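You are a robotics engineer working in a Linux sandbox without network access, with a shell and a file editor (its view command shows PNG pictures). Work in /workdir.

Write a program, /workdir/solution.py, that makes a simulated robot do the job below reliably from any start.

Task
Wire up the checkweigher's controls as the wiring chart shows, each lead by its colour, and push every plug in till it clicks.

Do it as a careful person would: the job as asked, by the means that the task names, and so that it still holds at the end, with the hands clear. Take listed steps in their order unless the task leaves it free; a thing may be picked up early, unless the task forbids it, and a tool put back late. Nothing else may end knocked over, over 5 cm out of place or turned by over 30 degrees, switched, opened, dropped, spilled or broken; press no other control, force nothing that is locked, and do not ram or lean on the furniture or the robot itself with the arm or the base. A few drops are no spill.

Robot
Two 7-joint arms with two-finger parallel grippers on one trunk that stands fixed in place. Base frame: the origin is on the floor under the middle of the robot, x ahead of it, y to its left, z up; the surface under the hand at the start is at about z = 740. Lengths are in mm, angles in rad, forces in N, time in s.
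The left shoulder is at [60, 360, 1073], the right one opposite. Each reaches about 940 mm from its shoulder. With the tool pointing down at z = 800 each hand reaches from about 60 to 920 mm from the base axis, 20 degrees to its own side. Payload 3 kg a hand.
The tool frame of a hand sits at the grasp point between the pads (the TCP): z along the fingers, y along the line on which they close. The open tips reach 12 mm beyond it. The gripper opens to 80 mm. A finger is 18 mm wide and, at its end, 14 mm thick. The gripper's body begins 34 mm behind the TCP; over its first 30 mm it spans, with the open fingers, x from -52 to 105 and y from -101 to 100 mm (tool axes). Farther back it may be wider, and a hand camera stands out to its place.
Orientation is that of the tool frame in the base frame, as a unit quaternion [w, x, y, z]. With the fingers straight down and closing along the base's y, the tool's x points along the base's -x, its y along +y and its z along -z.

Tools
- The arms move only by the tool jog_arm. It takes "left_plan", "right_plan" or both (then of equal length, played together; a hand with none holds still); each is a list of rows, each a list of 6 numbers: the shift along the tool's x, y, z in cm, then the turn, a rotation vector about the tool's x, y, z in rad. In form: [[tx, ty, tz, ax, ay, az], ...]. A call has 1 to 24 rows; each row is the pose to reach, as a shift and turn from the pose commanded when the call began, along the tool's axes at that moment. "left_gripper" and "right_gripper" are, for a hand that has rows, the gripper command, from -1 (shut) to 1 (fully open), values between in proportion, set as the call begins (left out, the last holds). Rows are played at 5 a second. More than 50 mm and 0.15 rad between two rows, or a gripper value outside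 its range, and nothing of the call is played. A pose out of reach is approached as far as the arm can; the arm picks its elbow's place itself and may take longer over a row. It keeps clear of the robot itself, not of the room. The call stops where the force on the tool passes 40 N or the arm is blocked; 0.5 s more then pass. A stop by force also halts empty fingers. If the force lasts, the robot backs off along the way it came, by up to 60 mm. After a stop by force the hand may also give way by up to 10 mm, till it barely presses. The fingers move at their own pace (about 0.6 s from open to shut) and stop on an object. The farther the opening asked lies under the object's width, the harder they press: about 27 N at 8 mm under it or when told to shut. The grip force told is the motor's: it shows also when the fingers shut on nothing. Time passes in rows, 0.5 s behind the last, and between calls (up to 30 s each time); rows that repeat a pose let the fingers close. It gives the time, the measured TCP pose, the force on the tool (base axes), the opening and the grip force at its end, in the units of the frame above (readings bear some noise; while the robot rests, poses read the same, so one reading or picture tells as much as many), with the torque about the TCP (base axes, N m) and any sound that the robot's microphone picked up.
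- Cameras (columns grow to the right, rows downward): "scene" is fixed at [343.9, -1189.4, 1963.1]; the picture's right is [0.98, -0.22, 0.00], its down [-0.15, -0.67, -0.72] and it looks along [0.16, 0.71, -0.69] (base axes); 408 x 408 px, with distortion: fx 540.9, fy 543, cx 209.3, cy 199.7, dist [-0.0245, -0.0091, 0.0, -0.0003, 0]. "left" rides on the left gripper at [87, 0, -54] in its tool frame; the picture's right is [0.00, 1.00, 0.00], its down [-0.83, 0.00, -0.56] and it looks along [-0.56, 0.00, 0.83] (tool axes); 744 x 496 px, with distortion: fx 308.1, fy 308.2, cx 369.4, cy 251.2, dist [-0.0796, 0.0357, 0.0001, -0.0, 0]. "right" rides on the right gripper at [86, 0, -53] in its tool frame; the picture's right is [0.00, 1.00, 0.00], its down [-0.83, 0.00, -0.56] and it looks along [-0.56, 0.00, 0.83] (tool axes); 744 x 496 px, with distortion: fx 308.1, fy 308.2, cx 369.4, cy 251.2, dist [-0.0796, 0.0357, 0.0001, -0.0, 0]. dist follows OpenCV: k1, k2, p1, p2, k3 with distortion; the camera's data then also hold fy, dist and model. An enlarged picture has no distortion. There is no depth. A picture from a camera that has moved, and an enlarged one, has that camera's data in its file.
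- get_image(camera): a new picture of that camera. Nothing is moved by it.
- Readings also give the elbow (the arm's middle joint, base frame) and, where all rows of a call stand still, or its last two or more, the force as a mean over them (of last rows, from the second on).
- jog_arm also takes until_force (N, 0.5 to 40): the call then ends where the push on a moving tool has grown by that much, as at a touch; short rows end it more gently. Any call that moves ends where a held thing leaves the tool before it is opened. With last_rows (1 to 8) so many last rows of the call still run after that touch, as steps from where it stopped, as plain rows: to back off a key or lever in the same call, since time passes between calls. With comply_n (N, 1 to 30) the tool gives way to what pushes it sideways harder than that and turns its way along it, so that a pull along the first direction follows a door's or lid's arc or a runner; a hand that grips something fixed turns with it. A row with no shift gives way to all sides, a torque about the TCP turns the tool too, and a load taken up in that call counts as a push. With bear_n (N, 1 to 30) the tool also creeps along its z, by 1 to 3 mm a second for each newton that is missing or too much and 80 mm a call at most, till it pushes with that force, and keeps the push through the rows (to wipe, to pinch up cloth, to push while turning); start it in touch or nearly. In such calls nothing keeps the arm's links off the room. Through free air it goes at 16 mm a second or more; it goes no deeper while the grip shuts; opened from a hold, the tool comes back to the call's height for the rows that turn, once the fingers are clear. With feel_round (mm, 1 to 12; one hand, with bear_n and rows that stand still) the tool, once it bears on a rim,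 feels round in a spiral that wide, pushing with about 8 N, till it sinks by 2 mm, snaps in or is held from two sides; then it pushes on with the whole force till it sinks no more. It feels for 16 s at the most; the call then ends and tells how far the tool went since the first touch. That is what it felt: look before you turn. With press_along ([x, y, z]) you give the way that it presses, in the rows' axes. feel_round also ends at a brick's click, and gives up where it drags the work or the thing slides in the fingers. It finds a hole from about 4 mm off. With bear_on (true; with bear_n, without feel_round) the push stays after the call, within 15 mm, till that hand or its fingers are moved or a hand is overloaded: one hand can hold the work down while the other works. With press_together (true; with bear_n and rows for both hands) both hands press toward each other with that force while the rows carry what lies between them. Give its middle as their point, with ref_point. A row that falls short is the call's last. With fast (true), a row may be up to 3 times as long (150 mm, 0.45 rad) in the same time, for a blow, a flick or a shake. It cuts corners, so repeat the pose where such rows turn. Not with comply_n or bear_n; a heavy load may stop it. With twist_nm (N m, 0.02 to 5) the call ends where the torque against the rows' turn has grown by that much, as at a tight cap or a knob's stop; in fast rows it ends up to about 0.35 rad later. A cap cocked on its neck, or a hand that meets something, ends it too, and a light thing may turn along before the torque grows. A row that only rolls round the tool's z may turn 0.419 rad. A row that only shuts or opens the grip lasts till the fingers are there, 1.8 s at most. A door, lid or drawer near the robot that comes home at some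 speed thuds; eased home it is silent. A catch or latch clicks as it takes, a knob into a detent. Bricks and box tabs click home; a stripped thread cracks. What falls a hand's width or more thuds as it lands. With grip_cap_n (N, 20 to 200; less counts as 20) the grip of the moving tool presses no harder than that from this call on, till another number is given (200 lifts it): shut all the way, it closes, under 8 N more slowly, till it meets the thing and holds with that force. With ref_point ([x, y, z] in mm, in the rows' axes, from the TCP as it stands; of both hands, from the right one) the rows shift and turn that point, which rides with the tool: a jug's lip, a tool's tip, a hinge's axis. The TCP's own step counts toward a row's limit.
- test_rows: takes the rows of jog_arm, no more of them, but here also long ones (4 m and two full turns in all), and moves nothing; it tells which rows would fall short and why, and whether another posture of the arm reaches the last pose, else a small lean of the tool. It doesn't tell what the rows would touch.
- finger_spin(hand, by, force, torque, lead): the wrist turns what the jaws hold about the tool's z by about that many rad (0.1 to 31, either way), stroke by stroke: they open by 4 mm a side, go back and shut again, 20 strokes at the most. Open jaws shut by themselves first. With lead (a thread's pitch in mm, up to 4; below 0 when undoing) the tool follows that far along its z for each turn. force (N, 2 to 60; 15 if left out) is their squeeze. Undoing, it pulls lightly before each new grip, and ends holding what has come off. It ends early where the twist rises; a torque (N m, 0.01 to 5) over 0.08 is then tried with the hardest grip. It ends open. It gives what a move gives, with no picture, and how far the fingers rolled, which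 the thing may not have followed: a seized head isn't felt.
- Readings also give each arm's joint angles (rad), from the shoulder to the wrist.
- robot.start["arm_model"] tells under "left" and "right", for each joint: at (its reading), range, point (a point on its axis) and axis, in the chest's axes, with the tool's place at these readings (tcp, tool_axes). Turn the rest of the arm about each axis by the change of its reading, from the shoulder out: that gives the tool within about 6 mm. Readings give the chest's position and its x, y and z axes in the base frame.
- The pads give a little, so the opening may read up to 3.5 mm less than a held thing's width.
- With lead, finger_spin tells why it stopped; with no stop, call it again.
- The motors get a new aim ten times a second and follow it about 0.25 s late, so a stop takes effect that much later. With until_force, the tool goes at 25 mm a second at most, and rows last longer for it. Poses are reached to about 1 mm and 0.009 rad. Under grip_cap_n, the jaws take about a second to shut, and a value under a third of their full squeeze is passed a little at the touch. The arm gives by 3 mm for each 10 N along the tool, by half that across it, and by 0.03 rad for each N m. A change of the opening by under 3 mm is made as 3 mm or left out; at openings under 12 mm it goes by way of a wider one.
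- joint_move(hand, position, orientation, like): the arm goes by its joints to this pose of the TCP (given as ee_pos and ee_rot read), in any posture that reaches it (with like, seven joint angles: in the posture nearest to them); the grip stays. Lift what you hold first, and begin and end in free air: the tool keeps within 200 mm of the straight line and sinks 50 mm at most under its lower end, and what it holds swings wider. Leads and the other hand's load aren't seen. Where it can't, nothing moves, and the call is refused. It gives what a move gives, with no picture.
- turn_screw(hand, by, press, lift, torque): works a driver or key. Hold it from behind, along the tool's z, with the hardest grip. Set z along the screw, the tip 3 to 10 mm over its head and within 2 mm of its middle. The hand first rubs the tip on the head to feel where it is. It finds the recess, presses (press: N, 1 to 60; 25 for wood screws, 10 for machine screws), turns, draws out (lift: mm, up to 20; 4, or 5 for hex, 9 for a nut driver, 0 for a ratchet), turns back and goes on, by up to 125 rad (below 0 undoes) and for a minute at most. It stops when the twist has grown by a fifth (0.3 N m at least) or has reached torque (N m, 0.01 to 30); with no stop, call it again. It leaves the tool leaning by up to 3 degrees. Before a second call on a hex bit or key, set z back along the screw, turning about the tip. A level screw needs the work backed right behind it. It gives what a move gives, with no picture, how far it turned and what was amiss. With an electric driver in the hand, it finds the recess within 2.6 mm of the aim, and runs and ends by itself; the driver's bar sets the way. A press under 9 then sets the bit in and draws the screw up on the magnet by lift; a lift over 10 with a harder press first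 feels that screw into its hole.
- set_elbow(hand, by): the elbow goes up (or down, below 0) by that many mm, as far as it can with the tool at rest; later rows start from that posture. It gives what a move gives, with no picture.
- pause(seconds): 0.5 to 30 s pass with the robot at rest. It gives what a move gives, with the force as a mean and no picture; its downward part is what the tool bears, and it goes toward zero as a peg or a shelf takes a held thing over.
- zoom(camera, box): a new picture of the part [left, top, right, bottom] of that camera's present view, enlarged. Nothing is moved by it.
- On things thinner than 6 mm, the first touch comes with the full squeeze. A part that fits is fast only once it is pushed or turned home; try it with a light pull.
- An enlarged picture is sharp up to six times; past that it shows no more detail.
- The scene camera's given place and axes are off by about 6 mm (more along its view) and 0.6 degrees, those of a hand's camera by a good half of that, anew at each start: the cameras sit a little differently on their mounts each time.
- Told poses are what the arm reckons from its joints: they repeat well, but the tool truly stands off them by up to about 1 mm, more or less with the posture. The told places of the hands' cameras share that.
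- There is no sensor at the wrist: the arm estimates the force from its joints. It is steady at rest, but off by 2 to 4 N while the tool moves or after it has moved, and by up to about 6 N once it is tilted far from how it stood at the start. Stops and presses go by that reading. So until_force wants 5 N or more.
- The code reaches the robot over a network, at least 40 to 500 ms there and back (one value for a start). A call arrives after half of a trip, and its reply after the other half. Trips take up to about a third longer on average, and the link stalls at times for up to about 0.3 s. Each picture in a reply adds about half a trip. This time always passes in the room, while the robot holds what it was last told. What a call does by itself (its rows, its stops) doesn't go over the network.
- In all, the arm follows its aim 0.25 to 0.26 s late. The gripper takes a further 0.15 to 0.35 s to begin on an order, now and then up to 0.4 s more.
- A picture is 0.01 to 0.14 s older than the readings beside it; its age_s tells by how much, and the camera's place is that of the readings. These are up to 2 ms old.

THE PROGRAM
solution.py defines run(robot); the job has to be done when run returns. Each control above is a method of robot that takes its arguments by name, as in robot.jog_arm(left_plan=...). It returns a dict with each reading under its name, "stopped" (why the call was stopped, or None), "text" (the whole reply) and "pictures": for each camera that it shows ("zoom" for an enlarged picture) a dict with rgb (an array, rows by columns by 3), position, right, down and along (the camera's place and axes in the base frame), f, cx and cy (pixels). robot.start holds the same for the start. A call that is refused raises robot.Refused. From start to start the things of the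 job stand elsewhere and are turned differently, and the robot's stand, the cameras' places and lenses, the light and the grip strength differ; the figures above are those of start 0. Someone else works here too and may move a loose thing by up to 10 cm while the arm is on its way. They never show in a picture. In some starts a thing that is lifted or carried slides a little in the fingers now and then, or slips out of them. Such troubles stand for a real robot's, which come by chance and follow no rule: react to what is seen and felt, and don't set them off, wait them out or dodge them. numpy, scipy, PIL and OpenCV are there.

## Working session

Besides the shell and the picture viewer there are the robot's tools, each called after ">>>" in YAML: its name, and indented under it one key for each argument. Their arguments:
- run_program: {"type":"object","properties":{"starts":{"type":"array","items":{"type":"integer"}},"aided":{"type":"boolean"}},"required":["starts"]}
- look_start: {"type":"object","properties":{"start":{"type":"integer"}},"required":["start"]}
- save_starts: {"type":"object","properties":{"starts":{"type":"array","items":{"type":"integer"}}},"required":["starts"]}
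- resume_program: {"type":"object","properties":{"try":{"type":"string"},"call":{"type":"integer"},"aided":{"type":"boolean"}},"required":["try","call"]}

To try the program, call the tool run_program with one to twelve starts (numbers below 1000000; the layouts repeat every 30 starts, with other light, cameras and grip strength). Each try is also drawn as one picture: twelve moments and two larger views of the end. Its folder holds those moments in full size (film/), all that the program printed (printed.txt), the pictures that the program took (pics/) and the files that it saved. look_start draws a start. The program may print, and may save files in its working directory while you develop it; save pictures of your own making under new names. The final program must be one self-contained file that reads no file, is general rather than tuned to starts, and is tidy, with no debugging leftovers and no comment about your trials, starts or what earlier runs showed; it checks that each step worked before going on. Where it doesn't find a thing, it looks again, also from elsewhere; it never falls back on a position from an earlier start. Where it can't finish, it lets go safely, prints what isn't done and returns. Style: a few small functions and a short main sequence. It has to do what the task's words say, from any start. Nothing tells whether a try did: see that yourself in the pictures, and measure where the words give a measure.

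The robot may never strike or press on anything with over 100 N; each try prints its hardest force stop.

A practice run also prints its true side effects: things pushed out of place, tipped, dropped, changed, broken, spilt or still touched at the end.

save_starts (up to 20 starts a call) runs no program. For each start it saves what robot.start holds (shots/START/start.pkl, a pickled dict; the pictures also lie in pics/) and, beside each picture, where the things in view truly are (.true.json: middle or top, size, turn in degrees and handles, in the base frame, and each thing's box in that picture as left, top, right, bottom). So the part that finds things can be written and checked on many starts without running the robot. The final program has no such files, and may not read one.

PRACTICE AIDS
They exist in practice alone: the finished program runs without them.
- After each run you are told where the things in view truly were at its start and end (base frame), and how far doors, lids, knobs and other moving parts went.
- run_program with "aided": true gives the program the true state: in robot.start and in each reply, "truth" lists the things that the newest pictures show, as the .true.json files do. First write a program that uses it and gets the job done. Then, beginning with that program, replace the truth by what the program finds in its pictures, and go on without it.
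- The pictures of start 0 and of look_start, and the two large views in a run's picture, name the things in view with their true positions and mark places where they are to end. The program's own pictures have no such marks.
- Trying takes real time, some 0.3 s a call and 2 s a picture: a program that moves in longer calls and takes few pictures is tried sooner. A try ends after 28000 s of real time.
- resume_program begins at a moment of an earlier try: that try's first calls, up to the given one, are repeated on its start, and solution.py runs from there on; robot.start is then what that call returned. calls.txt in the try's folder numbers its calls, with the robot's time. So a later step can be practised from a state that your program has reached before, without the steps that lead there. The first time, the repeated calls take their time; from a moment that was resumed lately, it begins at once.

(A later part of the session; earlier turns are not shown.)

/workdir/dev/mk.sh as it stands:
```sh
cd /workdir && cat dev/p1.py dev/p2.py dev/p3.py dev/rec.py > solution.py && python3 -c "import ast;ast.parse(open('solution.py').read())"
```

```bash
cd /workdir && ls runs/026_start26/pics | grep png | tr '\n' ' '; echo; ls runs/026_start29/pics | grep png | tr '\n' ' '; echo; ls runs/026_start26/film; awk '{printf "%s:%s:%s ", $1,$2,substr($4,1,3)}' runs/026_start26/calls.txt
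```

```text
000_left.png 000_right.png 000_scene.png 005_left.png 008_left.png 010_left.png 013_left.png 015_left.png 021_right.png 023_right.png 026_right.png 028_right.png 031_right.png 032_zoom.png 033_zoom.png 036_right.png 037_zoom.png 047_right.png 048_zoom.png 058_right.png 059_zoom.png 062_right.png 063_zoom.png 073_right.png 074_zoom.png 087_left.png 088_zoom.png 089_zoom.png 091_left.png 092_zoom.png 102_left.png 103_zoom.png 112_left.png 113_zoom.png 116_left.png 117_zoom.png 126_left.png 127_zoom.png 136_left.png 137_zoom.png 138_zoom.png 141_left.png 142_zoom.png 151_left.png 152_zoom.png 161_left.png 162_zoom.png 164_left.png 165_zoom.png 175_left.png 176_zoom.png 187_right.png 188_zoom.png 189_zoom.png 191_right.png 192_zoom.png 201_right.png 202_zoom.png 211_right.png 212_zoom.png 214_right.png 215_zoom.png 224_right.png 225_zoom.png 234_right.png 235_zoom.png 236_zoom.png 238_right.png 239_zoom.png 248_right.png 249_zoom.png 258_right.png 259_zoom.png 261_right.png 262_zoom.png 269_right.png 270_zoom.png 272_right.png 273_zoom.png 281_right.png 282_zoom.png 285_right.png 286_zoom.png 295_right.png 296_zoom.png 304_zoom.png 306_zoom.png 308_zoom.png 317_zoom.png 319_zoom.png 321_zoom.png 325_zoom.png 328_zoom.png 330_zoom.png 332_zoom.png 334_zoom.png 338_right.png 340_right.png 342_right.png 344_right.png 347_right.png 349_zoom.png 351_zoom.png 353_zoom.png 355_zoom.png 357_zoom.png 359_zoom.png 363_zoom.png 366_zoom.png 368_zoom.png 370_zoom.png 372_zoom.png 376_right.png 378_right.png 380_right.png 382_right.png 384_right.png 387_zoom.png 389_zoom.png 391_zoom.png 393_zoom.png 395_zoom.png 397_zoom.png 401_zoom.png 403_zoom.png 405_zoom.png 407_zoom.png 410_zoom.png 
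000_left.png 000_right.png 000_scene.png 005_left.png 008_left.png 010_left.png 012_left.png 015_left.png 021_right.png 023_right.png 025_right.png 028_right.png 031_right.png 032_zoom.png 033_zoom.png 035_right.png 036_zoom.png 047_right.png 048_zoom.png 058_right.png 059_zoom.png 062_right.png 063_zoom.png 073_right.png 074_zoom.png 087_left.png 088_zoom.png 089_zoom.png 091_left.png 092_zoom.png 102_left.png 103_zoom.png 112_left.png 113_zoom.png 116_left.png 117_zoom.png 126_left.png 127_zoom.png 136_left.png 137_zoom.png 138_zoom.png 141_left.png 142_zoom.png 151_left.png 152_zoom.png 161_left.png 162_zoom.png 164_left.png 165_zoom.png 175_left.png 176_zoom.png 187_right.png 188_zoom.png 189_zoom.png 191_right.png 192_zoom.png 202_right.png 203_zoom.png 204_zoom.png 206_right.png 207_zoom.png 216_right.png 217_zoom.png 226_right.png 227_zoom.png 229_right.png 230_zoom.png 239_right.png 240_zoom.png 249_right.png 250_zoom.png 251_zoom.png 252_zoom.png 254_right.png 255_zoom.png 264_right.png 265_zoom.png 273_right.png 274_zoom.png 275_zoom.png 278_right.png 279_zoom.png 281_right.png 282_zoom.png 283_zoom.png 285_right.png 286_zoom.png 288_right.png 289_zoom.png 290_zoom.png 293_right.png 294_zoom.png 296_right.png 297_zoom.png 298_zoom.png 300_right.png 301_zoom.png 303_right.png 304_zoom.png 305_zoom.png 308_right.png 309_zoom.png 311_right.png 312_zoom.png 313_zoom.png 315_right.png 316_zoom.png 318_right.png 319_zoom.png 320_zoom.png 322_right.png 323_zoom.png 326_zoom.png 328_zoom.png 330_zoom.png 332_zoom.png 340_zoom.png 343_zoom.png 345_zoom.png 356_zoom.png 358_zoom.png 361_zoom.png 363_zoom.png 365_zoom.png 369_right.png 370_zoom.png 372_right.png 373_zoom.png 380_right.png 381_zoom.png 382_zoom.png 384_right.png 385_zoom.png 386_zoom.png 388_right.png 389_zoom.png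 391_right.png 392_zoom.png 394_right.png 395_zoom.png 396_zoom.png 398_right.png 399_zoom.png 400_zoom.png 403_right.png 404_zoom.png 406_right.png 407_zoom.png 409_right.png 410_zoom.png 411_zoom.png 413_right.png 414_zoom.png 415_zoom.png 417_right.png 418_zoom.png 420_right.png 421_zoom.png 423_right.png 424_zoom.png 425_zoom.png 428_right.png 429_zoom.png 430_zoom.png 432_right.png 433_zoom.png 435_right.png 436_zoom.png 438_right.png 439_zoom.png 440_zoom.png 442_right.png 443_zoom.png 444_zoom.png 446_right.png 447_zoom.png 448_zoom.png 453_left.png 457_right.png 459_right.png 460_zoom.png 462_right.png 463_zoom.png 465_right.png 466_zoom.png 468_right.png 469_zoom.png 471_right.png 472_zoom.png 475_right.png 476_zoom.png 478_right.png 479_zoom.png 481_right.png 482_zoom.png 484_right.png 485_zoom.png 487_right.png 488_zoom.png 490_right.png 491_zoom.png 493_right.png 494_zoom.png 497_right.png 498_zoom.png 500_right.png 501_zoom.png 503_right.png 504_zoom.png 506_right.png 507_zoom.png 509_zoom.png 511_zoom.png 513_zoom.png 515_zoom.png 517_zoom.png 519_zoom.png 521_zoom.png 526_zoom.png 528_zoom.png 530_zoom.png 532_zoom.png 534_zoom.png 538_right.png 539_zoom.png 540_zoom.png 542_right.png 543_zoom.png 545_right.png 546_zoom.png 548_right.png 549_zoom.png 550_zoom.png 553_right.png 554_zoom.png 555_zoom.png 557_right.png 558_zoom.png 560_right.png 561_zoom.png 563_right.png 564_zoom.png 565_zoom.png 567_right.png 568_zoom.png 569_zoom.png 571_right.png 572_zoom.png 574_right.png 575_zoom.png 577_right.png 578_zoom.png 579_zoom.png 581_right.png 582_zoom.png 583_zoom.png 585_right.png 586_zoom.png 589_right.png 590_zoom.png 592_right.png 593_zoom.png 594_zoom.png 596_right.png 597_zoom.png 598_zoom.png 600_right.png 601_zoom.png 603_right.png 604_zoom.png 606_right.png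 607_zoom.png 608_zoom.png 610_right.png 611_zoom.png 612_zoom.png 614_right.png 615_zoom.png 617_right.png 618_zoom.png 620_right.png 621_zoom.png 622_zoom.png 625_right.png 626_zoom.png 627_zoom.png 629_right.png 630_zoom.png 631_zoom.png 635_left.png 639_right.png 641_right.png 642_zoom.png 644_right.png 645_zoom.png 647_right.png 648_zoom.png 650_right.png 651_zoom.png 654_right.png 655_zoom.png 657_right.png 658_zoom.png 660_right.png 661_zoom.png 663_right.png 664_zoom.png 666_right.png 667_zoom.png 669_right.png 670_zoom.png 672_right.png 673_zoom.png 675_right.png 676_zoom.png 678_right.png 679_zoom.png 681_right.png 682_zoom.png 685_right.png 686_zoom.png 688_right.png 689_zoom.png 691_zoom.png 693_zoom.png 695_zoom.png 697_zoom.png 699_zoom.png 701_zoom.png 703_zoom.png 707_zoom.png 709_zoom.png 711_zoom.png 713_zoom.png 715_zoom.png 
00_0s.png
01_38s.png
02_70s.png
03_102s.png
04_127s.png
05_162s.png
06_204s.png
07_256s.png
08_320s.png
09_416s.png
10_514s.png
11_608s.png
1:1.3:jog 2:4.5:jog 3:6.8:jog 4:6.9:get 5:20.7:jog 6:20.8:get 7:23.4:jog 8:23.5:get 9:25.8:jog 10:26.0:get 11:28.8:jog 12:28.9:get 13:38.2:jog 14:40.8:jog 15:45.1:jog 16:45.2:get 17:47.7:jog 18:47.9:get 19:50.4:jog 20:50.5:get 21:53.1:jog 22:53.2:get 23:65.0:jog 24:65.2:get 25:65.9:zoo 26:67.0:zoo 27:70.0:jog 28:70.2:get 29:70.8:zoo 30:74.8:jog 31:76.8:jog 32:78.0:jog 33:79.5:jog 34:81.3:jog 35:82.5:jog 36:85.0:jog 37:85.1:get 38:85.5:zoo 39:88.4:jog 40:89.3:jog 41:91.5:jog 42:92.5:jog 43:94.0:jog 44:95.6:jog 45:97.9:jog 46:98.0:get 47:98.7:zoo 48:102.1:jog 49:102.2:get 50:102.8:zoo 51:106.7:jog 52:108.8:jog 53:110.0:jog 54:111.5:jog 55:113.3:jog 56:114.5:jog 57:116.8:jog 58:116.9:get 59:117.3:zoo 60:120.2:jog 61:121.0:jog 62:123.2:jog 63:124.4:jog 64:125.8:jog 65:127.5:jog 66:128.5:jog 67:132.1:jog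 68:135.8:jog 69:135.9:get 70:136.7:zoo 71:137.8:zoo 72:140.8:jog 73:140.9:get 74:141.5:zoo 75:145.4:jog 76:147.4:jog 77:148.7:jog 78:150.1:jog 79:152.0:jog 80:153.2:jog 81:155.4:jog 82:155.6:get 83:155.9:zoo 84:158.8:jog 85:159.7:jog 86:161.9:jog 87:163.0:jog 88:164.2:jog 89:166.0:jog 90:168.0:jog 91:168.2:get 92:168.8:zoo 93:171.8:jog 94:171.9:get 95:172.5:zoo 96:176.3:jog 97:178.3:jog 98:179.6:jog 99:181.0:jog 100:182.9:jog 101:184.1:jog 102:186.2:jog 103:186.3:get 104:186.6:zoo 105:189.5:jog 106:190.4:jog 107:192.6:jog 108:193.6:jog 109:194.9:jog 110:196.5:jog 111:198.6:jog 112:198.7:get 113:200.0:zoo 114:201.2:zoo 115:204.2:jog 116:204.4:get 117:205.1:zoo 118:208.9:jog 119:210.9:jog 120:212.2:jog 121:213.6:jog 122:215.5:jog 123:216.7:jog 124:219.2:jog 125:219.3:get 126:219.6:zoo 127:222.5:jog 128:223.4:jog 129:225.6:jog 130:226.6:jog 131:227.9:jog 132:229.5:jog 133:231.8:jog 134:231.9:get 135:232.9:zoo 136:235.8:jog 137:235.9:get 138:236.9:zoo 139:240.9:jog 140:245.9:jog 141:247.2:jog 142:248.6:jog 143:251.8:jog 144:253.1:jog 145:256.4:jog 146:256.5:get 147:256.8:zoo 148:259.7:jog 149:260.6:jog 150:262.8:jog 151:263.9:jog 152:265.3:jog 153:267.0:jog 154:267.9:jog 155:271.3:jog 156:275.1:jog 157:275.3:get 158:275.9:zoo 159:277.2:zoo 160:280.1:jog 161:280.2:get 162:280.9:zoo 163:285.6:jog 164:289.5:jog 165:290.8:jog 166:292.0:jog 167:294.6:jog 168:295.9:jog 169:298.6:jog 170:298.7:get 171:299.0:zoo 172:301.9:jog 173:302.7:jog 174:305.0:jog 175:306.0:jog 176:307.2:jog 177:309.0:jog 178:311.3:jog 179:311.4:get 180:312.3:zoo 181:315.5:jog 182:315.6:get 183:316.2:zoo 184:320.1:jog 185:322.1:jog 186:323.4:jog 187:324.8:jog 188:326.7:jog 189:327.9:jog 190:330.6:jog 191:330.7:get 192:331.0:zoo 193:333.9:jog 194:334.8:jog 195:337.0:jog 196:338.1:jog 197:339.5:jog 198:341.2:jog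 199:343.8:jog 200:343.9:get 201:344.8:zoo 202:345.9:zoo 203:349.4:jog 204:349.6:get 205:350.3:zoo 206:354.0:jog 207:356.1:jog 208:357.3:jog 209:358.8:jog 210:360.6:jog 211:361.8:jog 212:364.5:jog 213:364.6:get 214:364.9:zoo 215:367.9:jog 216:368.7:jog 217:371.0:jog 218:372.0:jog 219:373.2:jog 220:374.9:jog 221:377.3:jog 222:377.5:get 223:378.2:zoo 224:382.3:jog 225:382.4:get 226:383.1:zoo 227:387.0:jog 228:389.7:jog 229:390.8:jog 230:392.4:jog 231:395.3:jog 232:395.4:get 233:396.0:zoo 234:399.9:jog 235:400.0:get 236:400.7:zoo 237:404.7:jog 238:408.4:jog 239:409.2:jog 240:410.4:jog 241:411.6:jog 242:413.3:jog 243:415.7:jog 244:415.9:get 245:416.4:zoo 246:420.0:jog 247:420.2:get 248:420.8:zoo 249:424.7:jog 250:429.0:jog 251:430.2:jog 252:431.8:jog 253:434.8:jog 254:436.0:jog 255:439.1:jog 256:439.2:get 257:439.5:zoo 258:442.5:jog 259:443.3:jog 260:445.6:jog 261:446.4:jog 262:448.7:jog 263:450.3:jog 264:453.0:jog 265:453.1:zoo 266:455.6:jog 267:455.8:zoo 268:457.8:jog 269:457.9:zoo 270:460.4:jog 271:462.2:jog 272:463.6:jog 273:464.5:jog 274:465.9:jog 275:467.6:jog 276:469.6:jog 277:469.8:zoo 278:472.3:jog 279:472.4:zoo 280:474.7:jog 281:474.9:zoo 282:476.3:jog 283:480.0:jog 284:484.2:jog 285:484.4:zoo 286:486.7:jog 287:486.8:zoo 288:489.0:jog 289:489.2:zoo 290:491.6:jog 291:491.8:zoo 292:494.2:jog 293:494.4:zoo 294:495.9:jog 295:498.1:jog 296:502.0:jog 297:502.1:get 298:504.5:jog 299:504.6:get 300:507.3:jog 301:507.4:get 302:510.4:jog 303:510.6:get 304:513.8:jog 305:514.0:get 306:516.9:jog 307:517.1:zoo 308:519.6:jog 309:519.8:zoo 310:521.8:jog 311:521.9:zoo 312:524.3:jog 313:524.4:zoo 314:526.9:jog 315:527.0:zoo 316:529.3:jog 317:529.4:zoo 318:530.9:jog 319:534.6:jog 320:538.8:jog 321:538.9:zoo 322:541.3:jog 323:541.4:zoo 324:543.8:jog 325:543.9:zoo 326:546.5:jog 327:546.7:zoo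 328:549.1:jog 329:549.3:zoo 330:550.8:jog 331:553.1:jog 332:556.9:jog 333:557.0:get 334:559.5:jog 335:559.7:get 336:562.4:jog 337:562.5:get 338:565.5:jog 339:565.6:get 340:569.0:jog 341:569.1:get 342:572.1:jog 343:572.2:zoo 344:574.8:jog 345:574.9:zoo 346:577.0:jog 347:577.1:zoo 348:579.5:jog 349:579.6:zoo 350:582.1:jog 351:582.3:zoo 352:584.6:jog 353:584.8:zoo 354:586.3:jog 355:589.9:jog 356:594.2:jog 357:594.3:zoo 358:596.6:jog 359:596.8:zoo 360:599.1:jog 361:599.2:zoo 362:601.7:jog 363:601.9:zoo 364:604.3:jog 365:604.4:zoo 366:605.9:jog 367:608.1:jog 
```

```bash
cd /workdir && cat > dev/pp.py <<'EOF'
# python3 dev/pp.py RUN:START i j k ... : pictures (pics/ numbering), upright
import sys,glob,cv2,numpy as np
a,b=sys.argv[1].split(':'); d=glob.glob(f'/workdir/runs/{int(a):03d}_start{b}')[0]
ims=[]
for i in map(int,sys.argv[2:]):
    f=glob.glob(f'{d}/pics/{i:03d}_*.png')[0]
    im=cv2.imread(f)[::-1,::-1]
    im=cv2.resize(im,None,fx=440/im.shape[0],fy=440/im.shape[0],interpolation=cv2.INTER_AREA); cv2.putText(im,str(i),(5,20),0,.7,(255,0,255),2); ims.append(im)
rows=[[]]
for im in ims:
    if sum(x.shape[1] for x in rows[-1])+im.shape[1]>1800: rows.append([])
    rows[-1].append(im)
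rows=[np.hstack(r) for r in rows]; W=max(r.shape[1] for r in rows)
cv2.imwrite('v/a.png',np.vstack([np.pad(r,((0,0),(0,W-r.shape[1]),(0,0))) for r in rows]))
EOF
python3 dev/pp.py 26:26 258 261 262 269 272 273 281 285 286 && cp v/a.png v/b.png && python3 dev/pp.py 26:26 295 296 304 306 308 317 319 321 338 340 342
```

```text
(no output)
```

View /workdir/v/b.png

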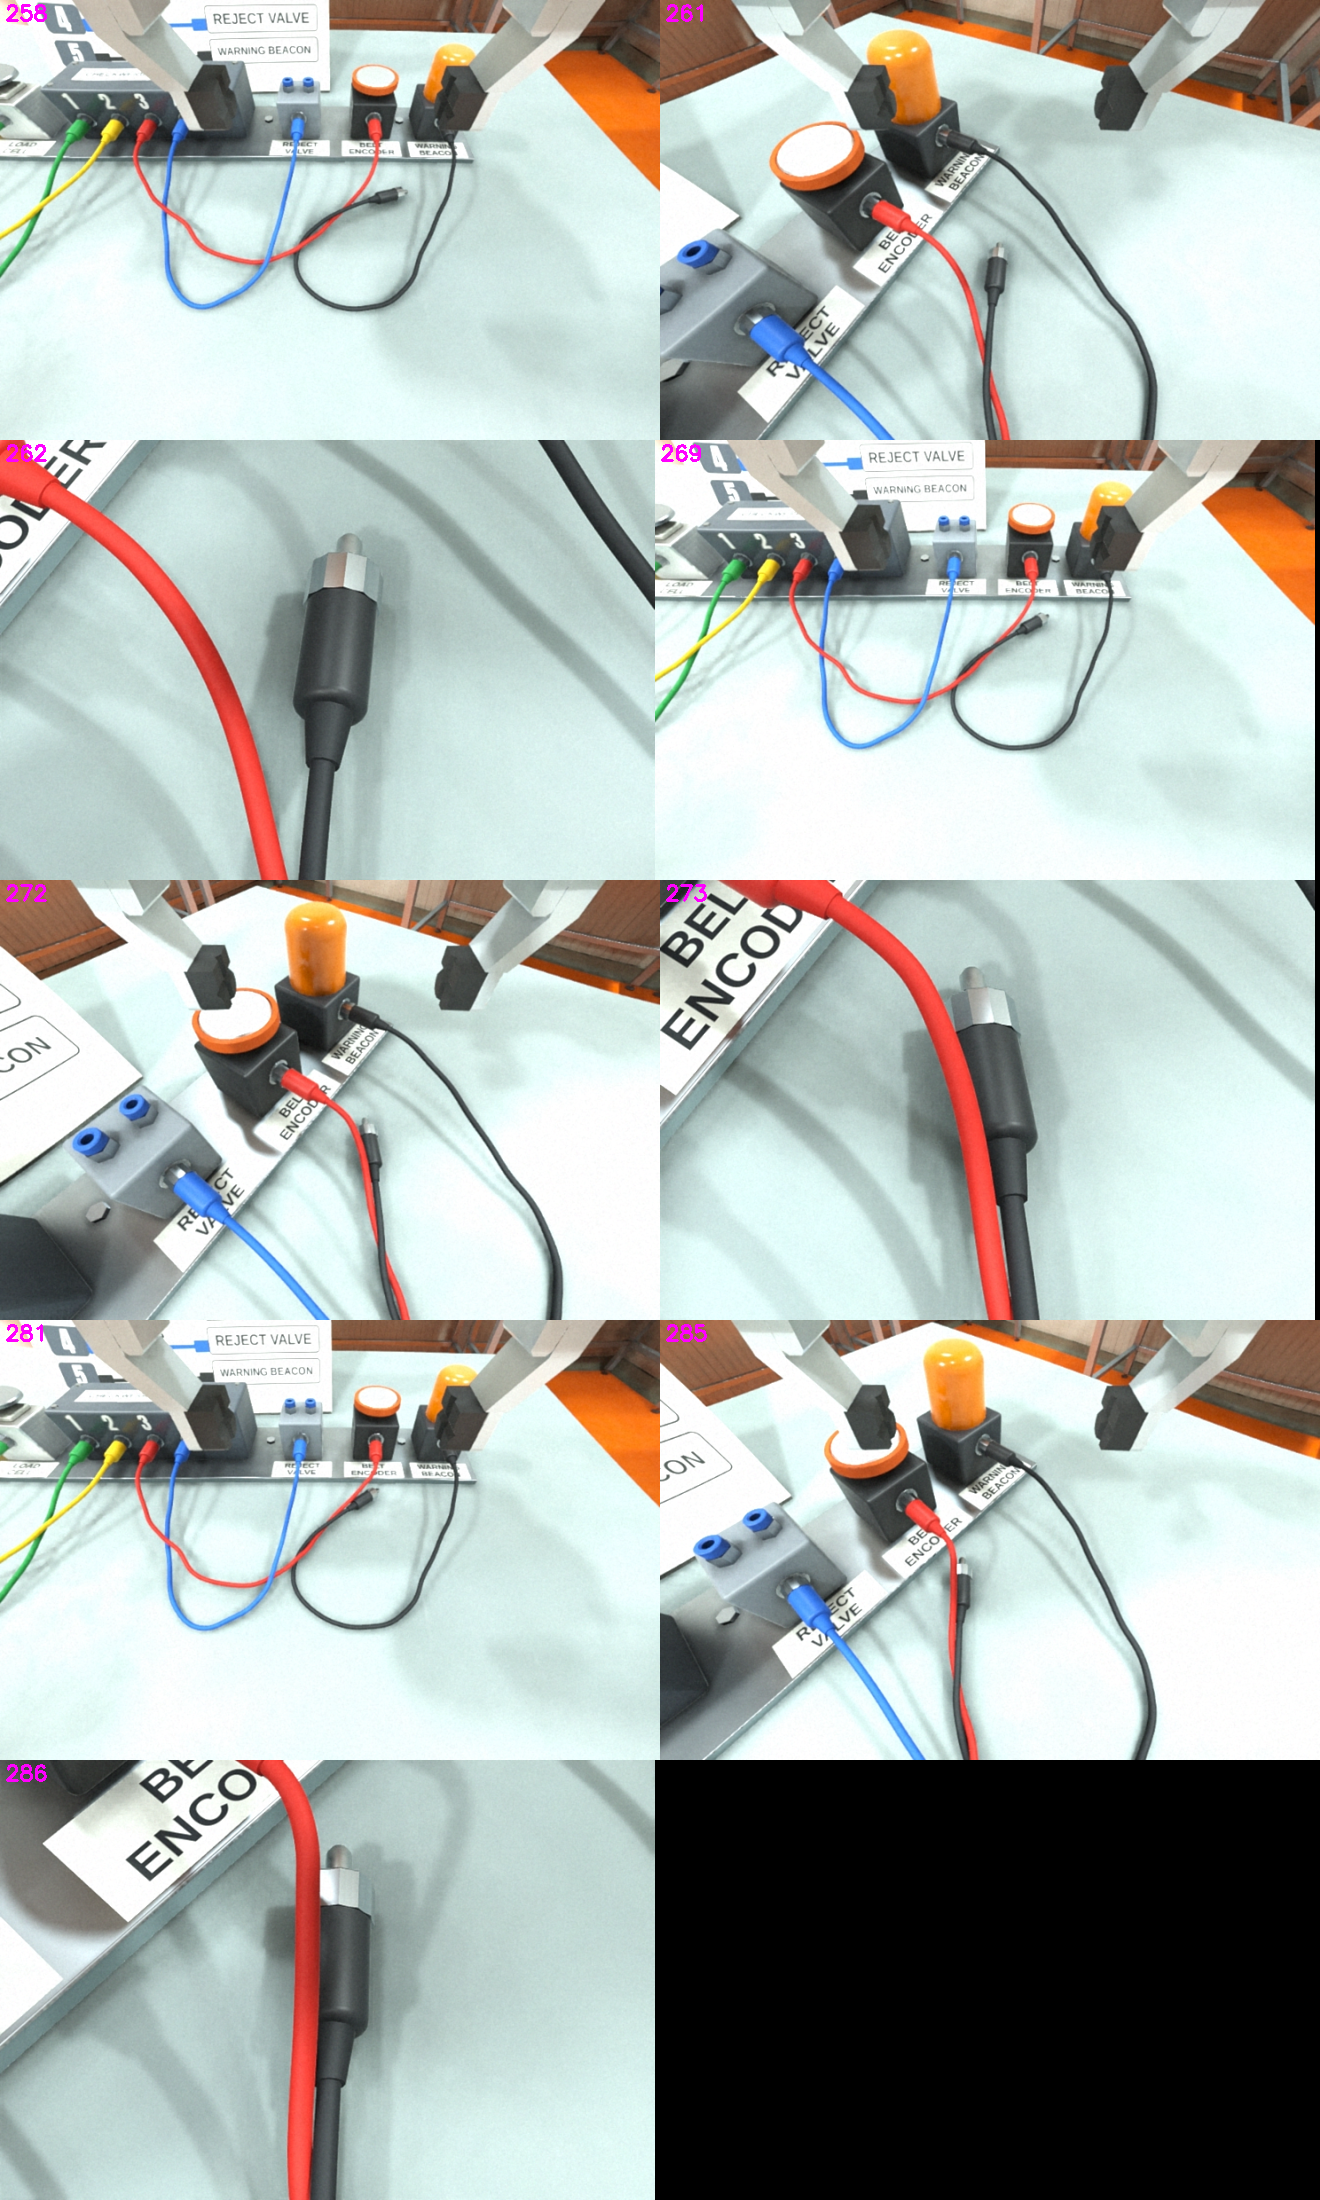

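View /workdir/v/a.png

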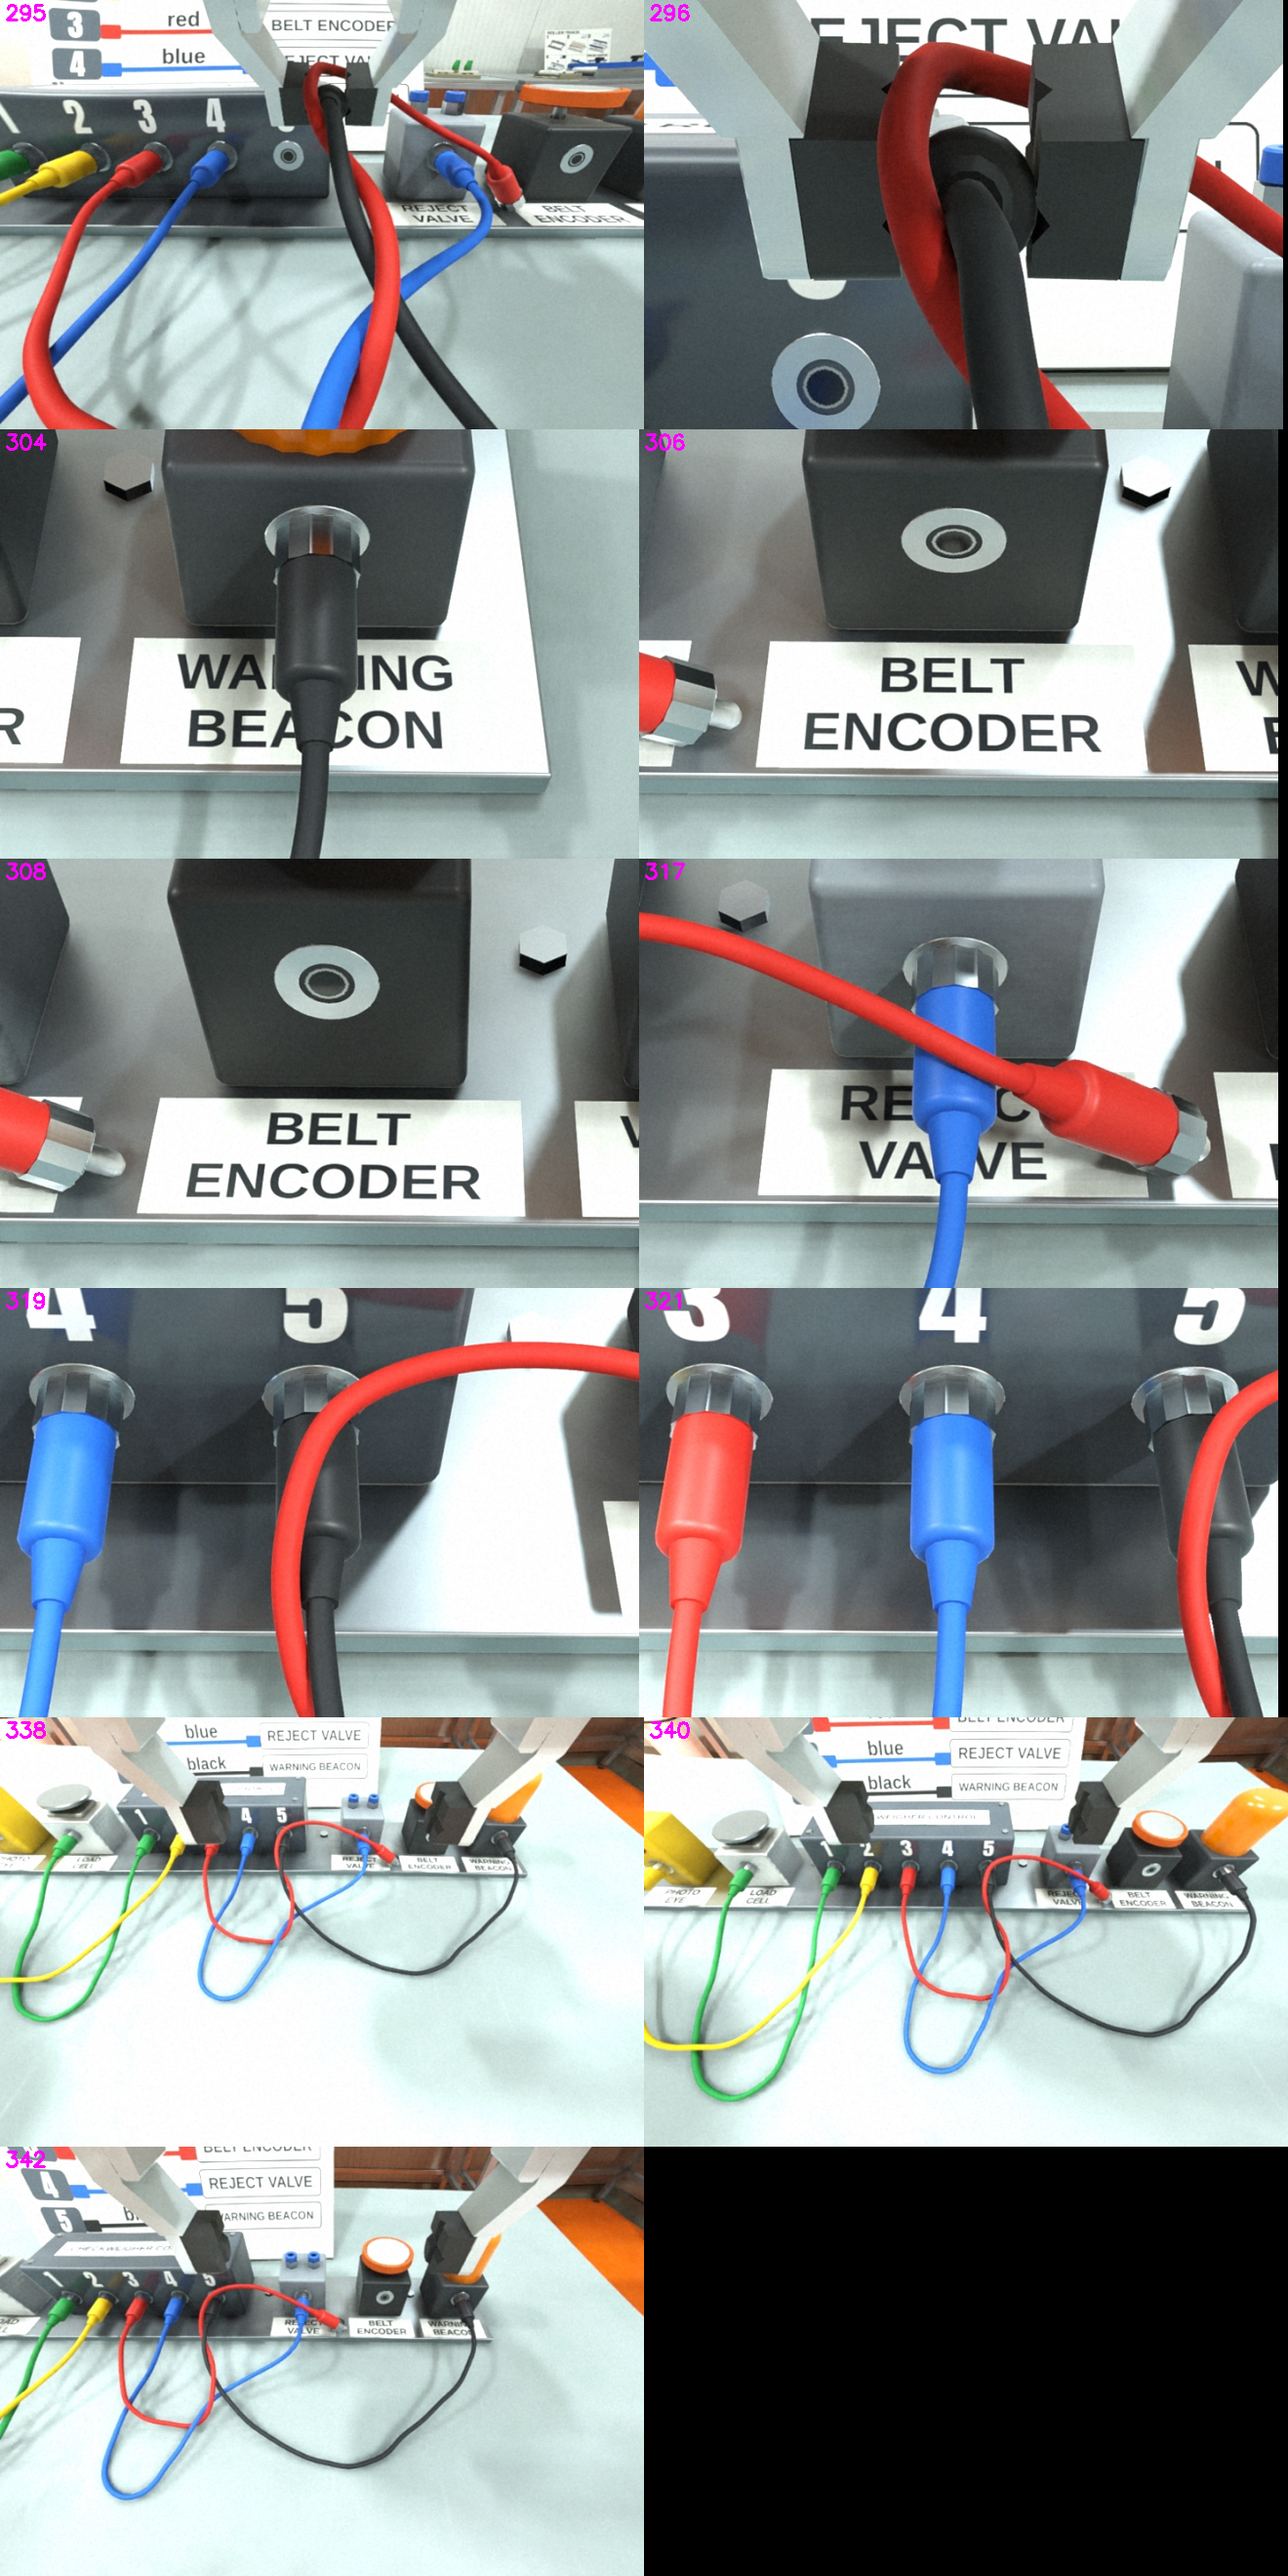

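```bash
cd /workdir && python3 dev/pp.py 26:29 31 58 187 202 226 249 254 255 264 273 && cp v/a.png v/b.png && python3 dev/pp.py 26:29 265 274 275 278 279 328 330 369 372 380
```

```text
(no output)
```

View /workdir/v/b.png

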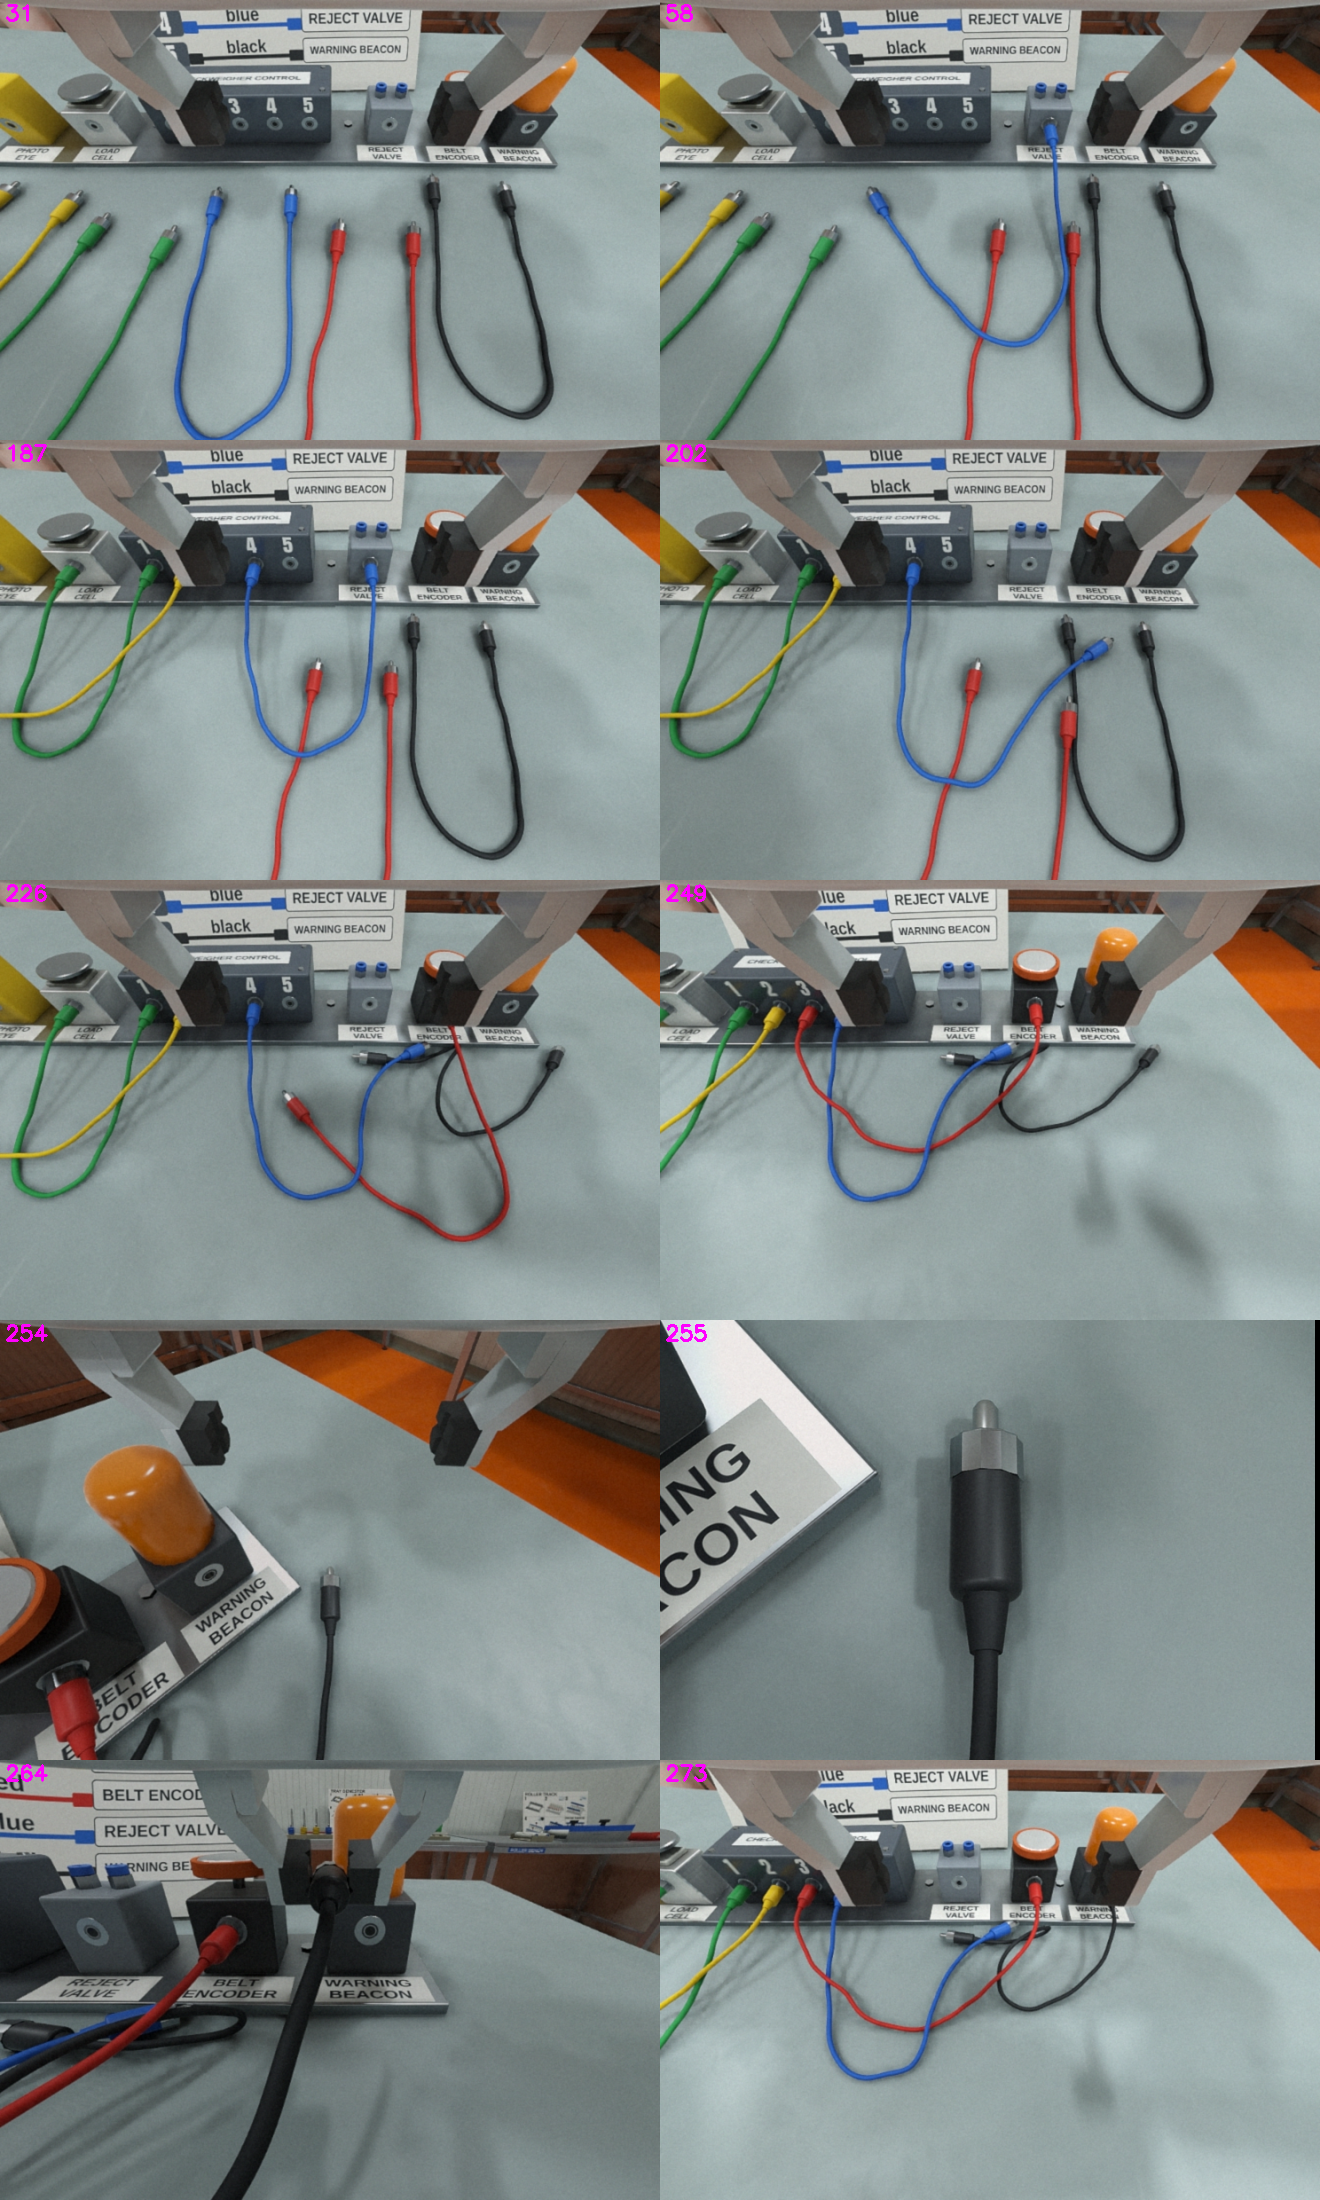

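View /workdir/v/a.png

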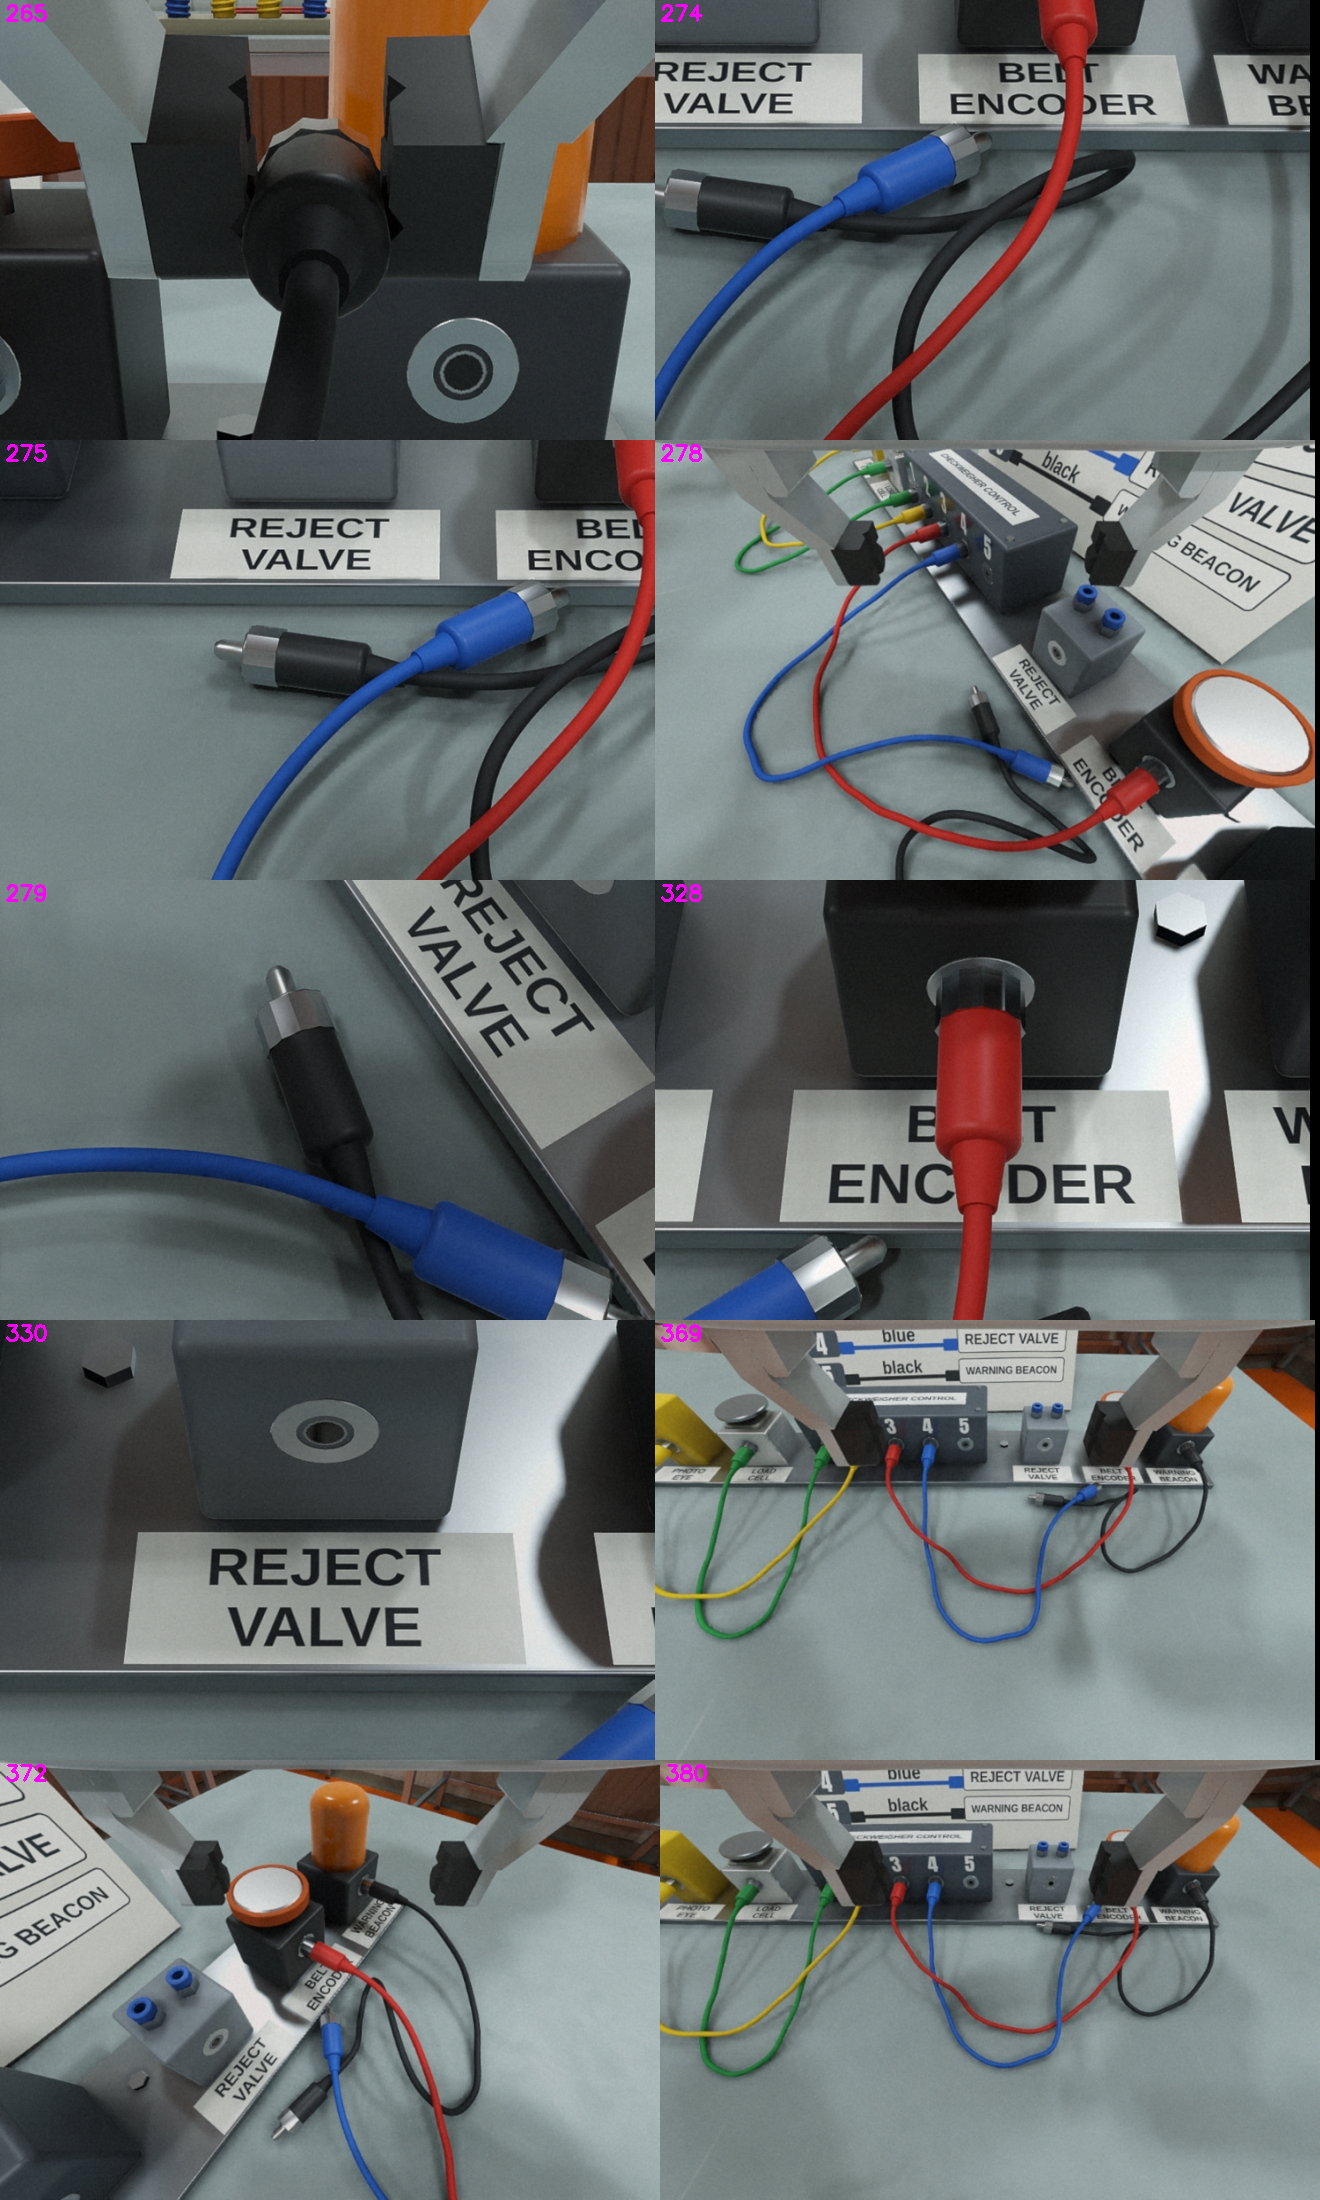

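```bash
cd /workdir && sh dev/mk.sh
```

```text
(no output)
```

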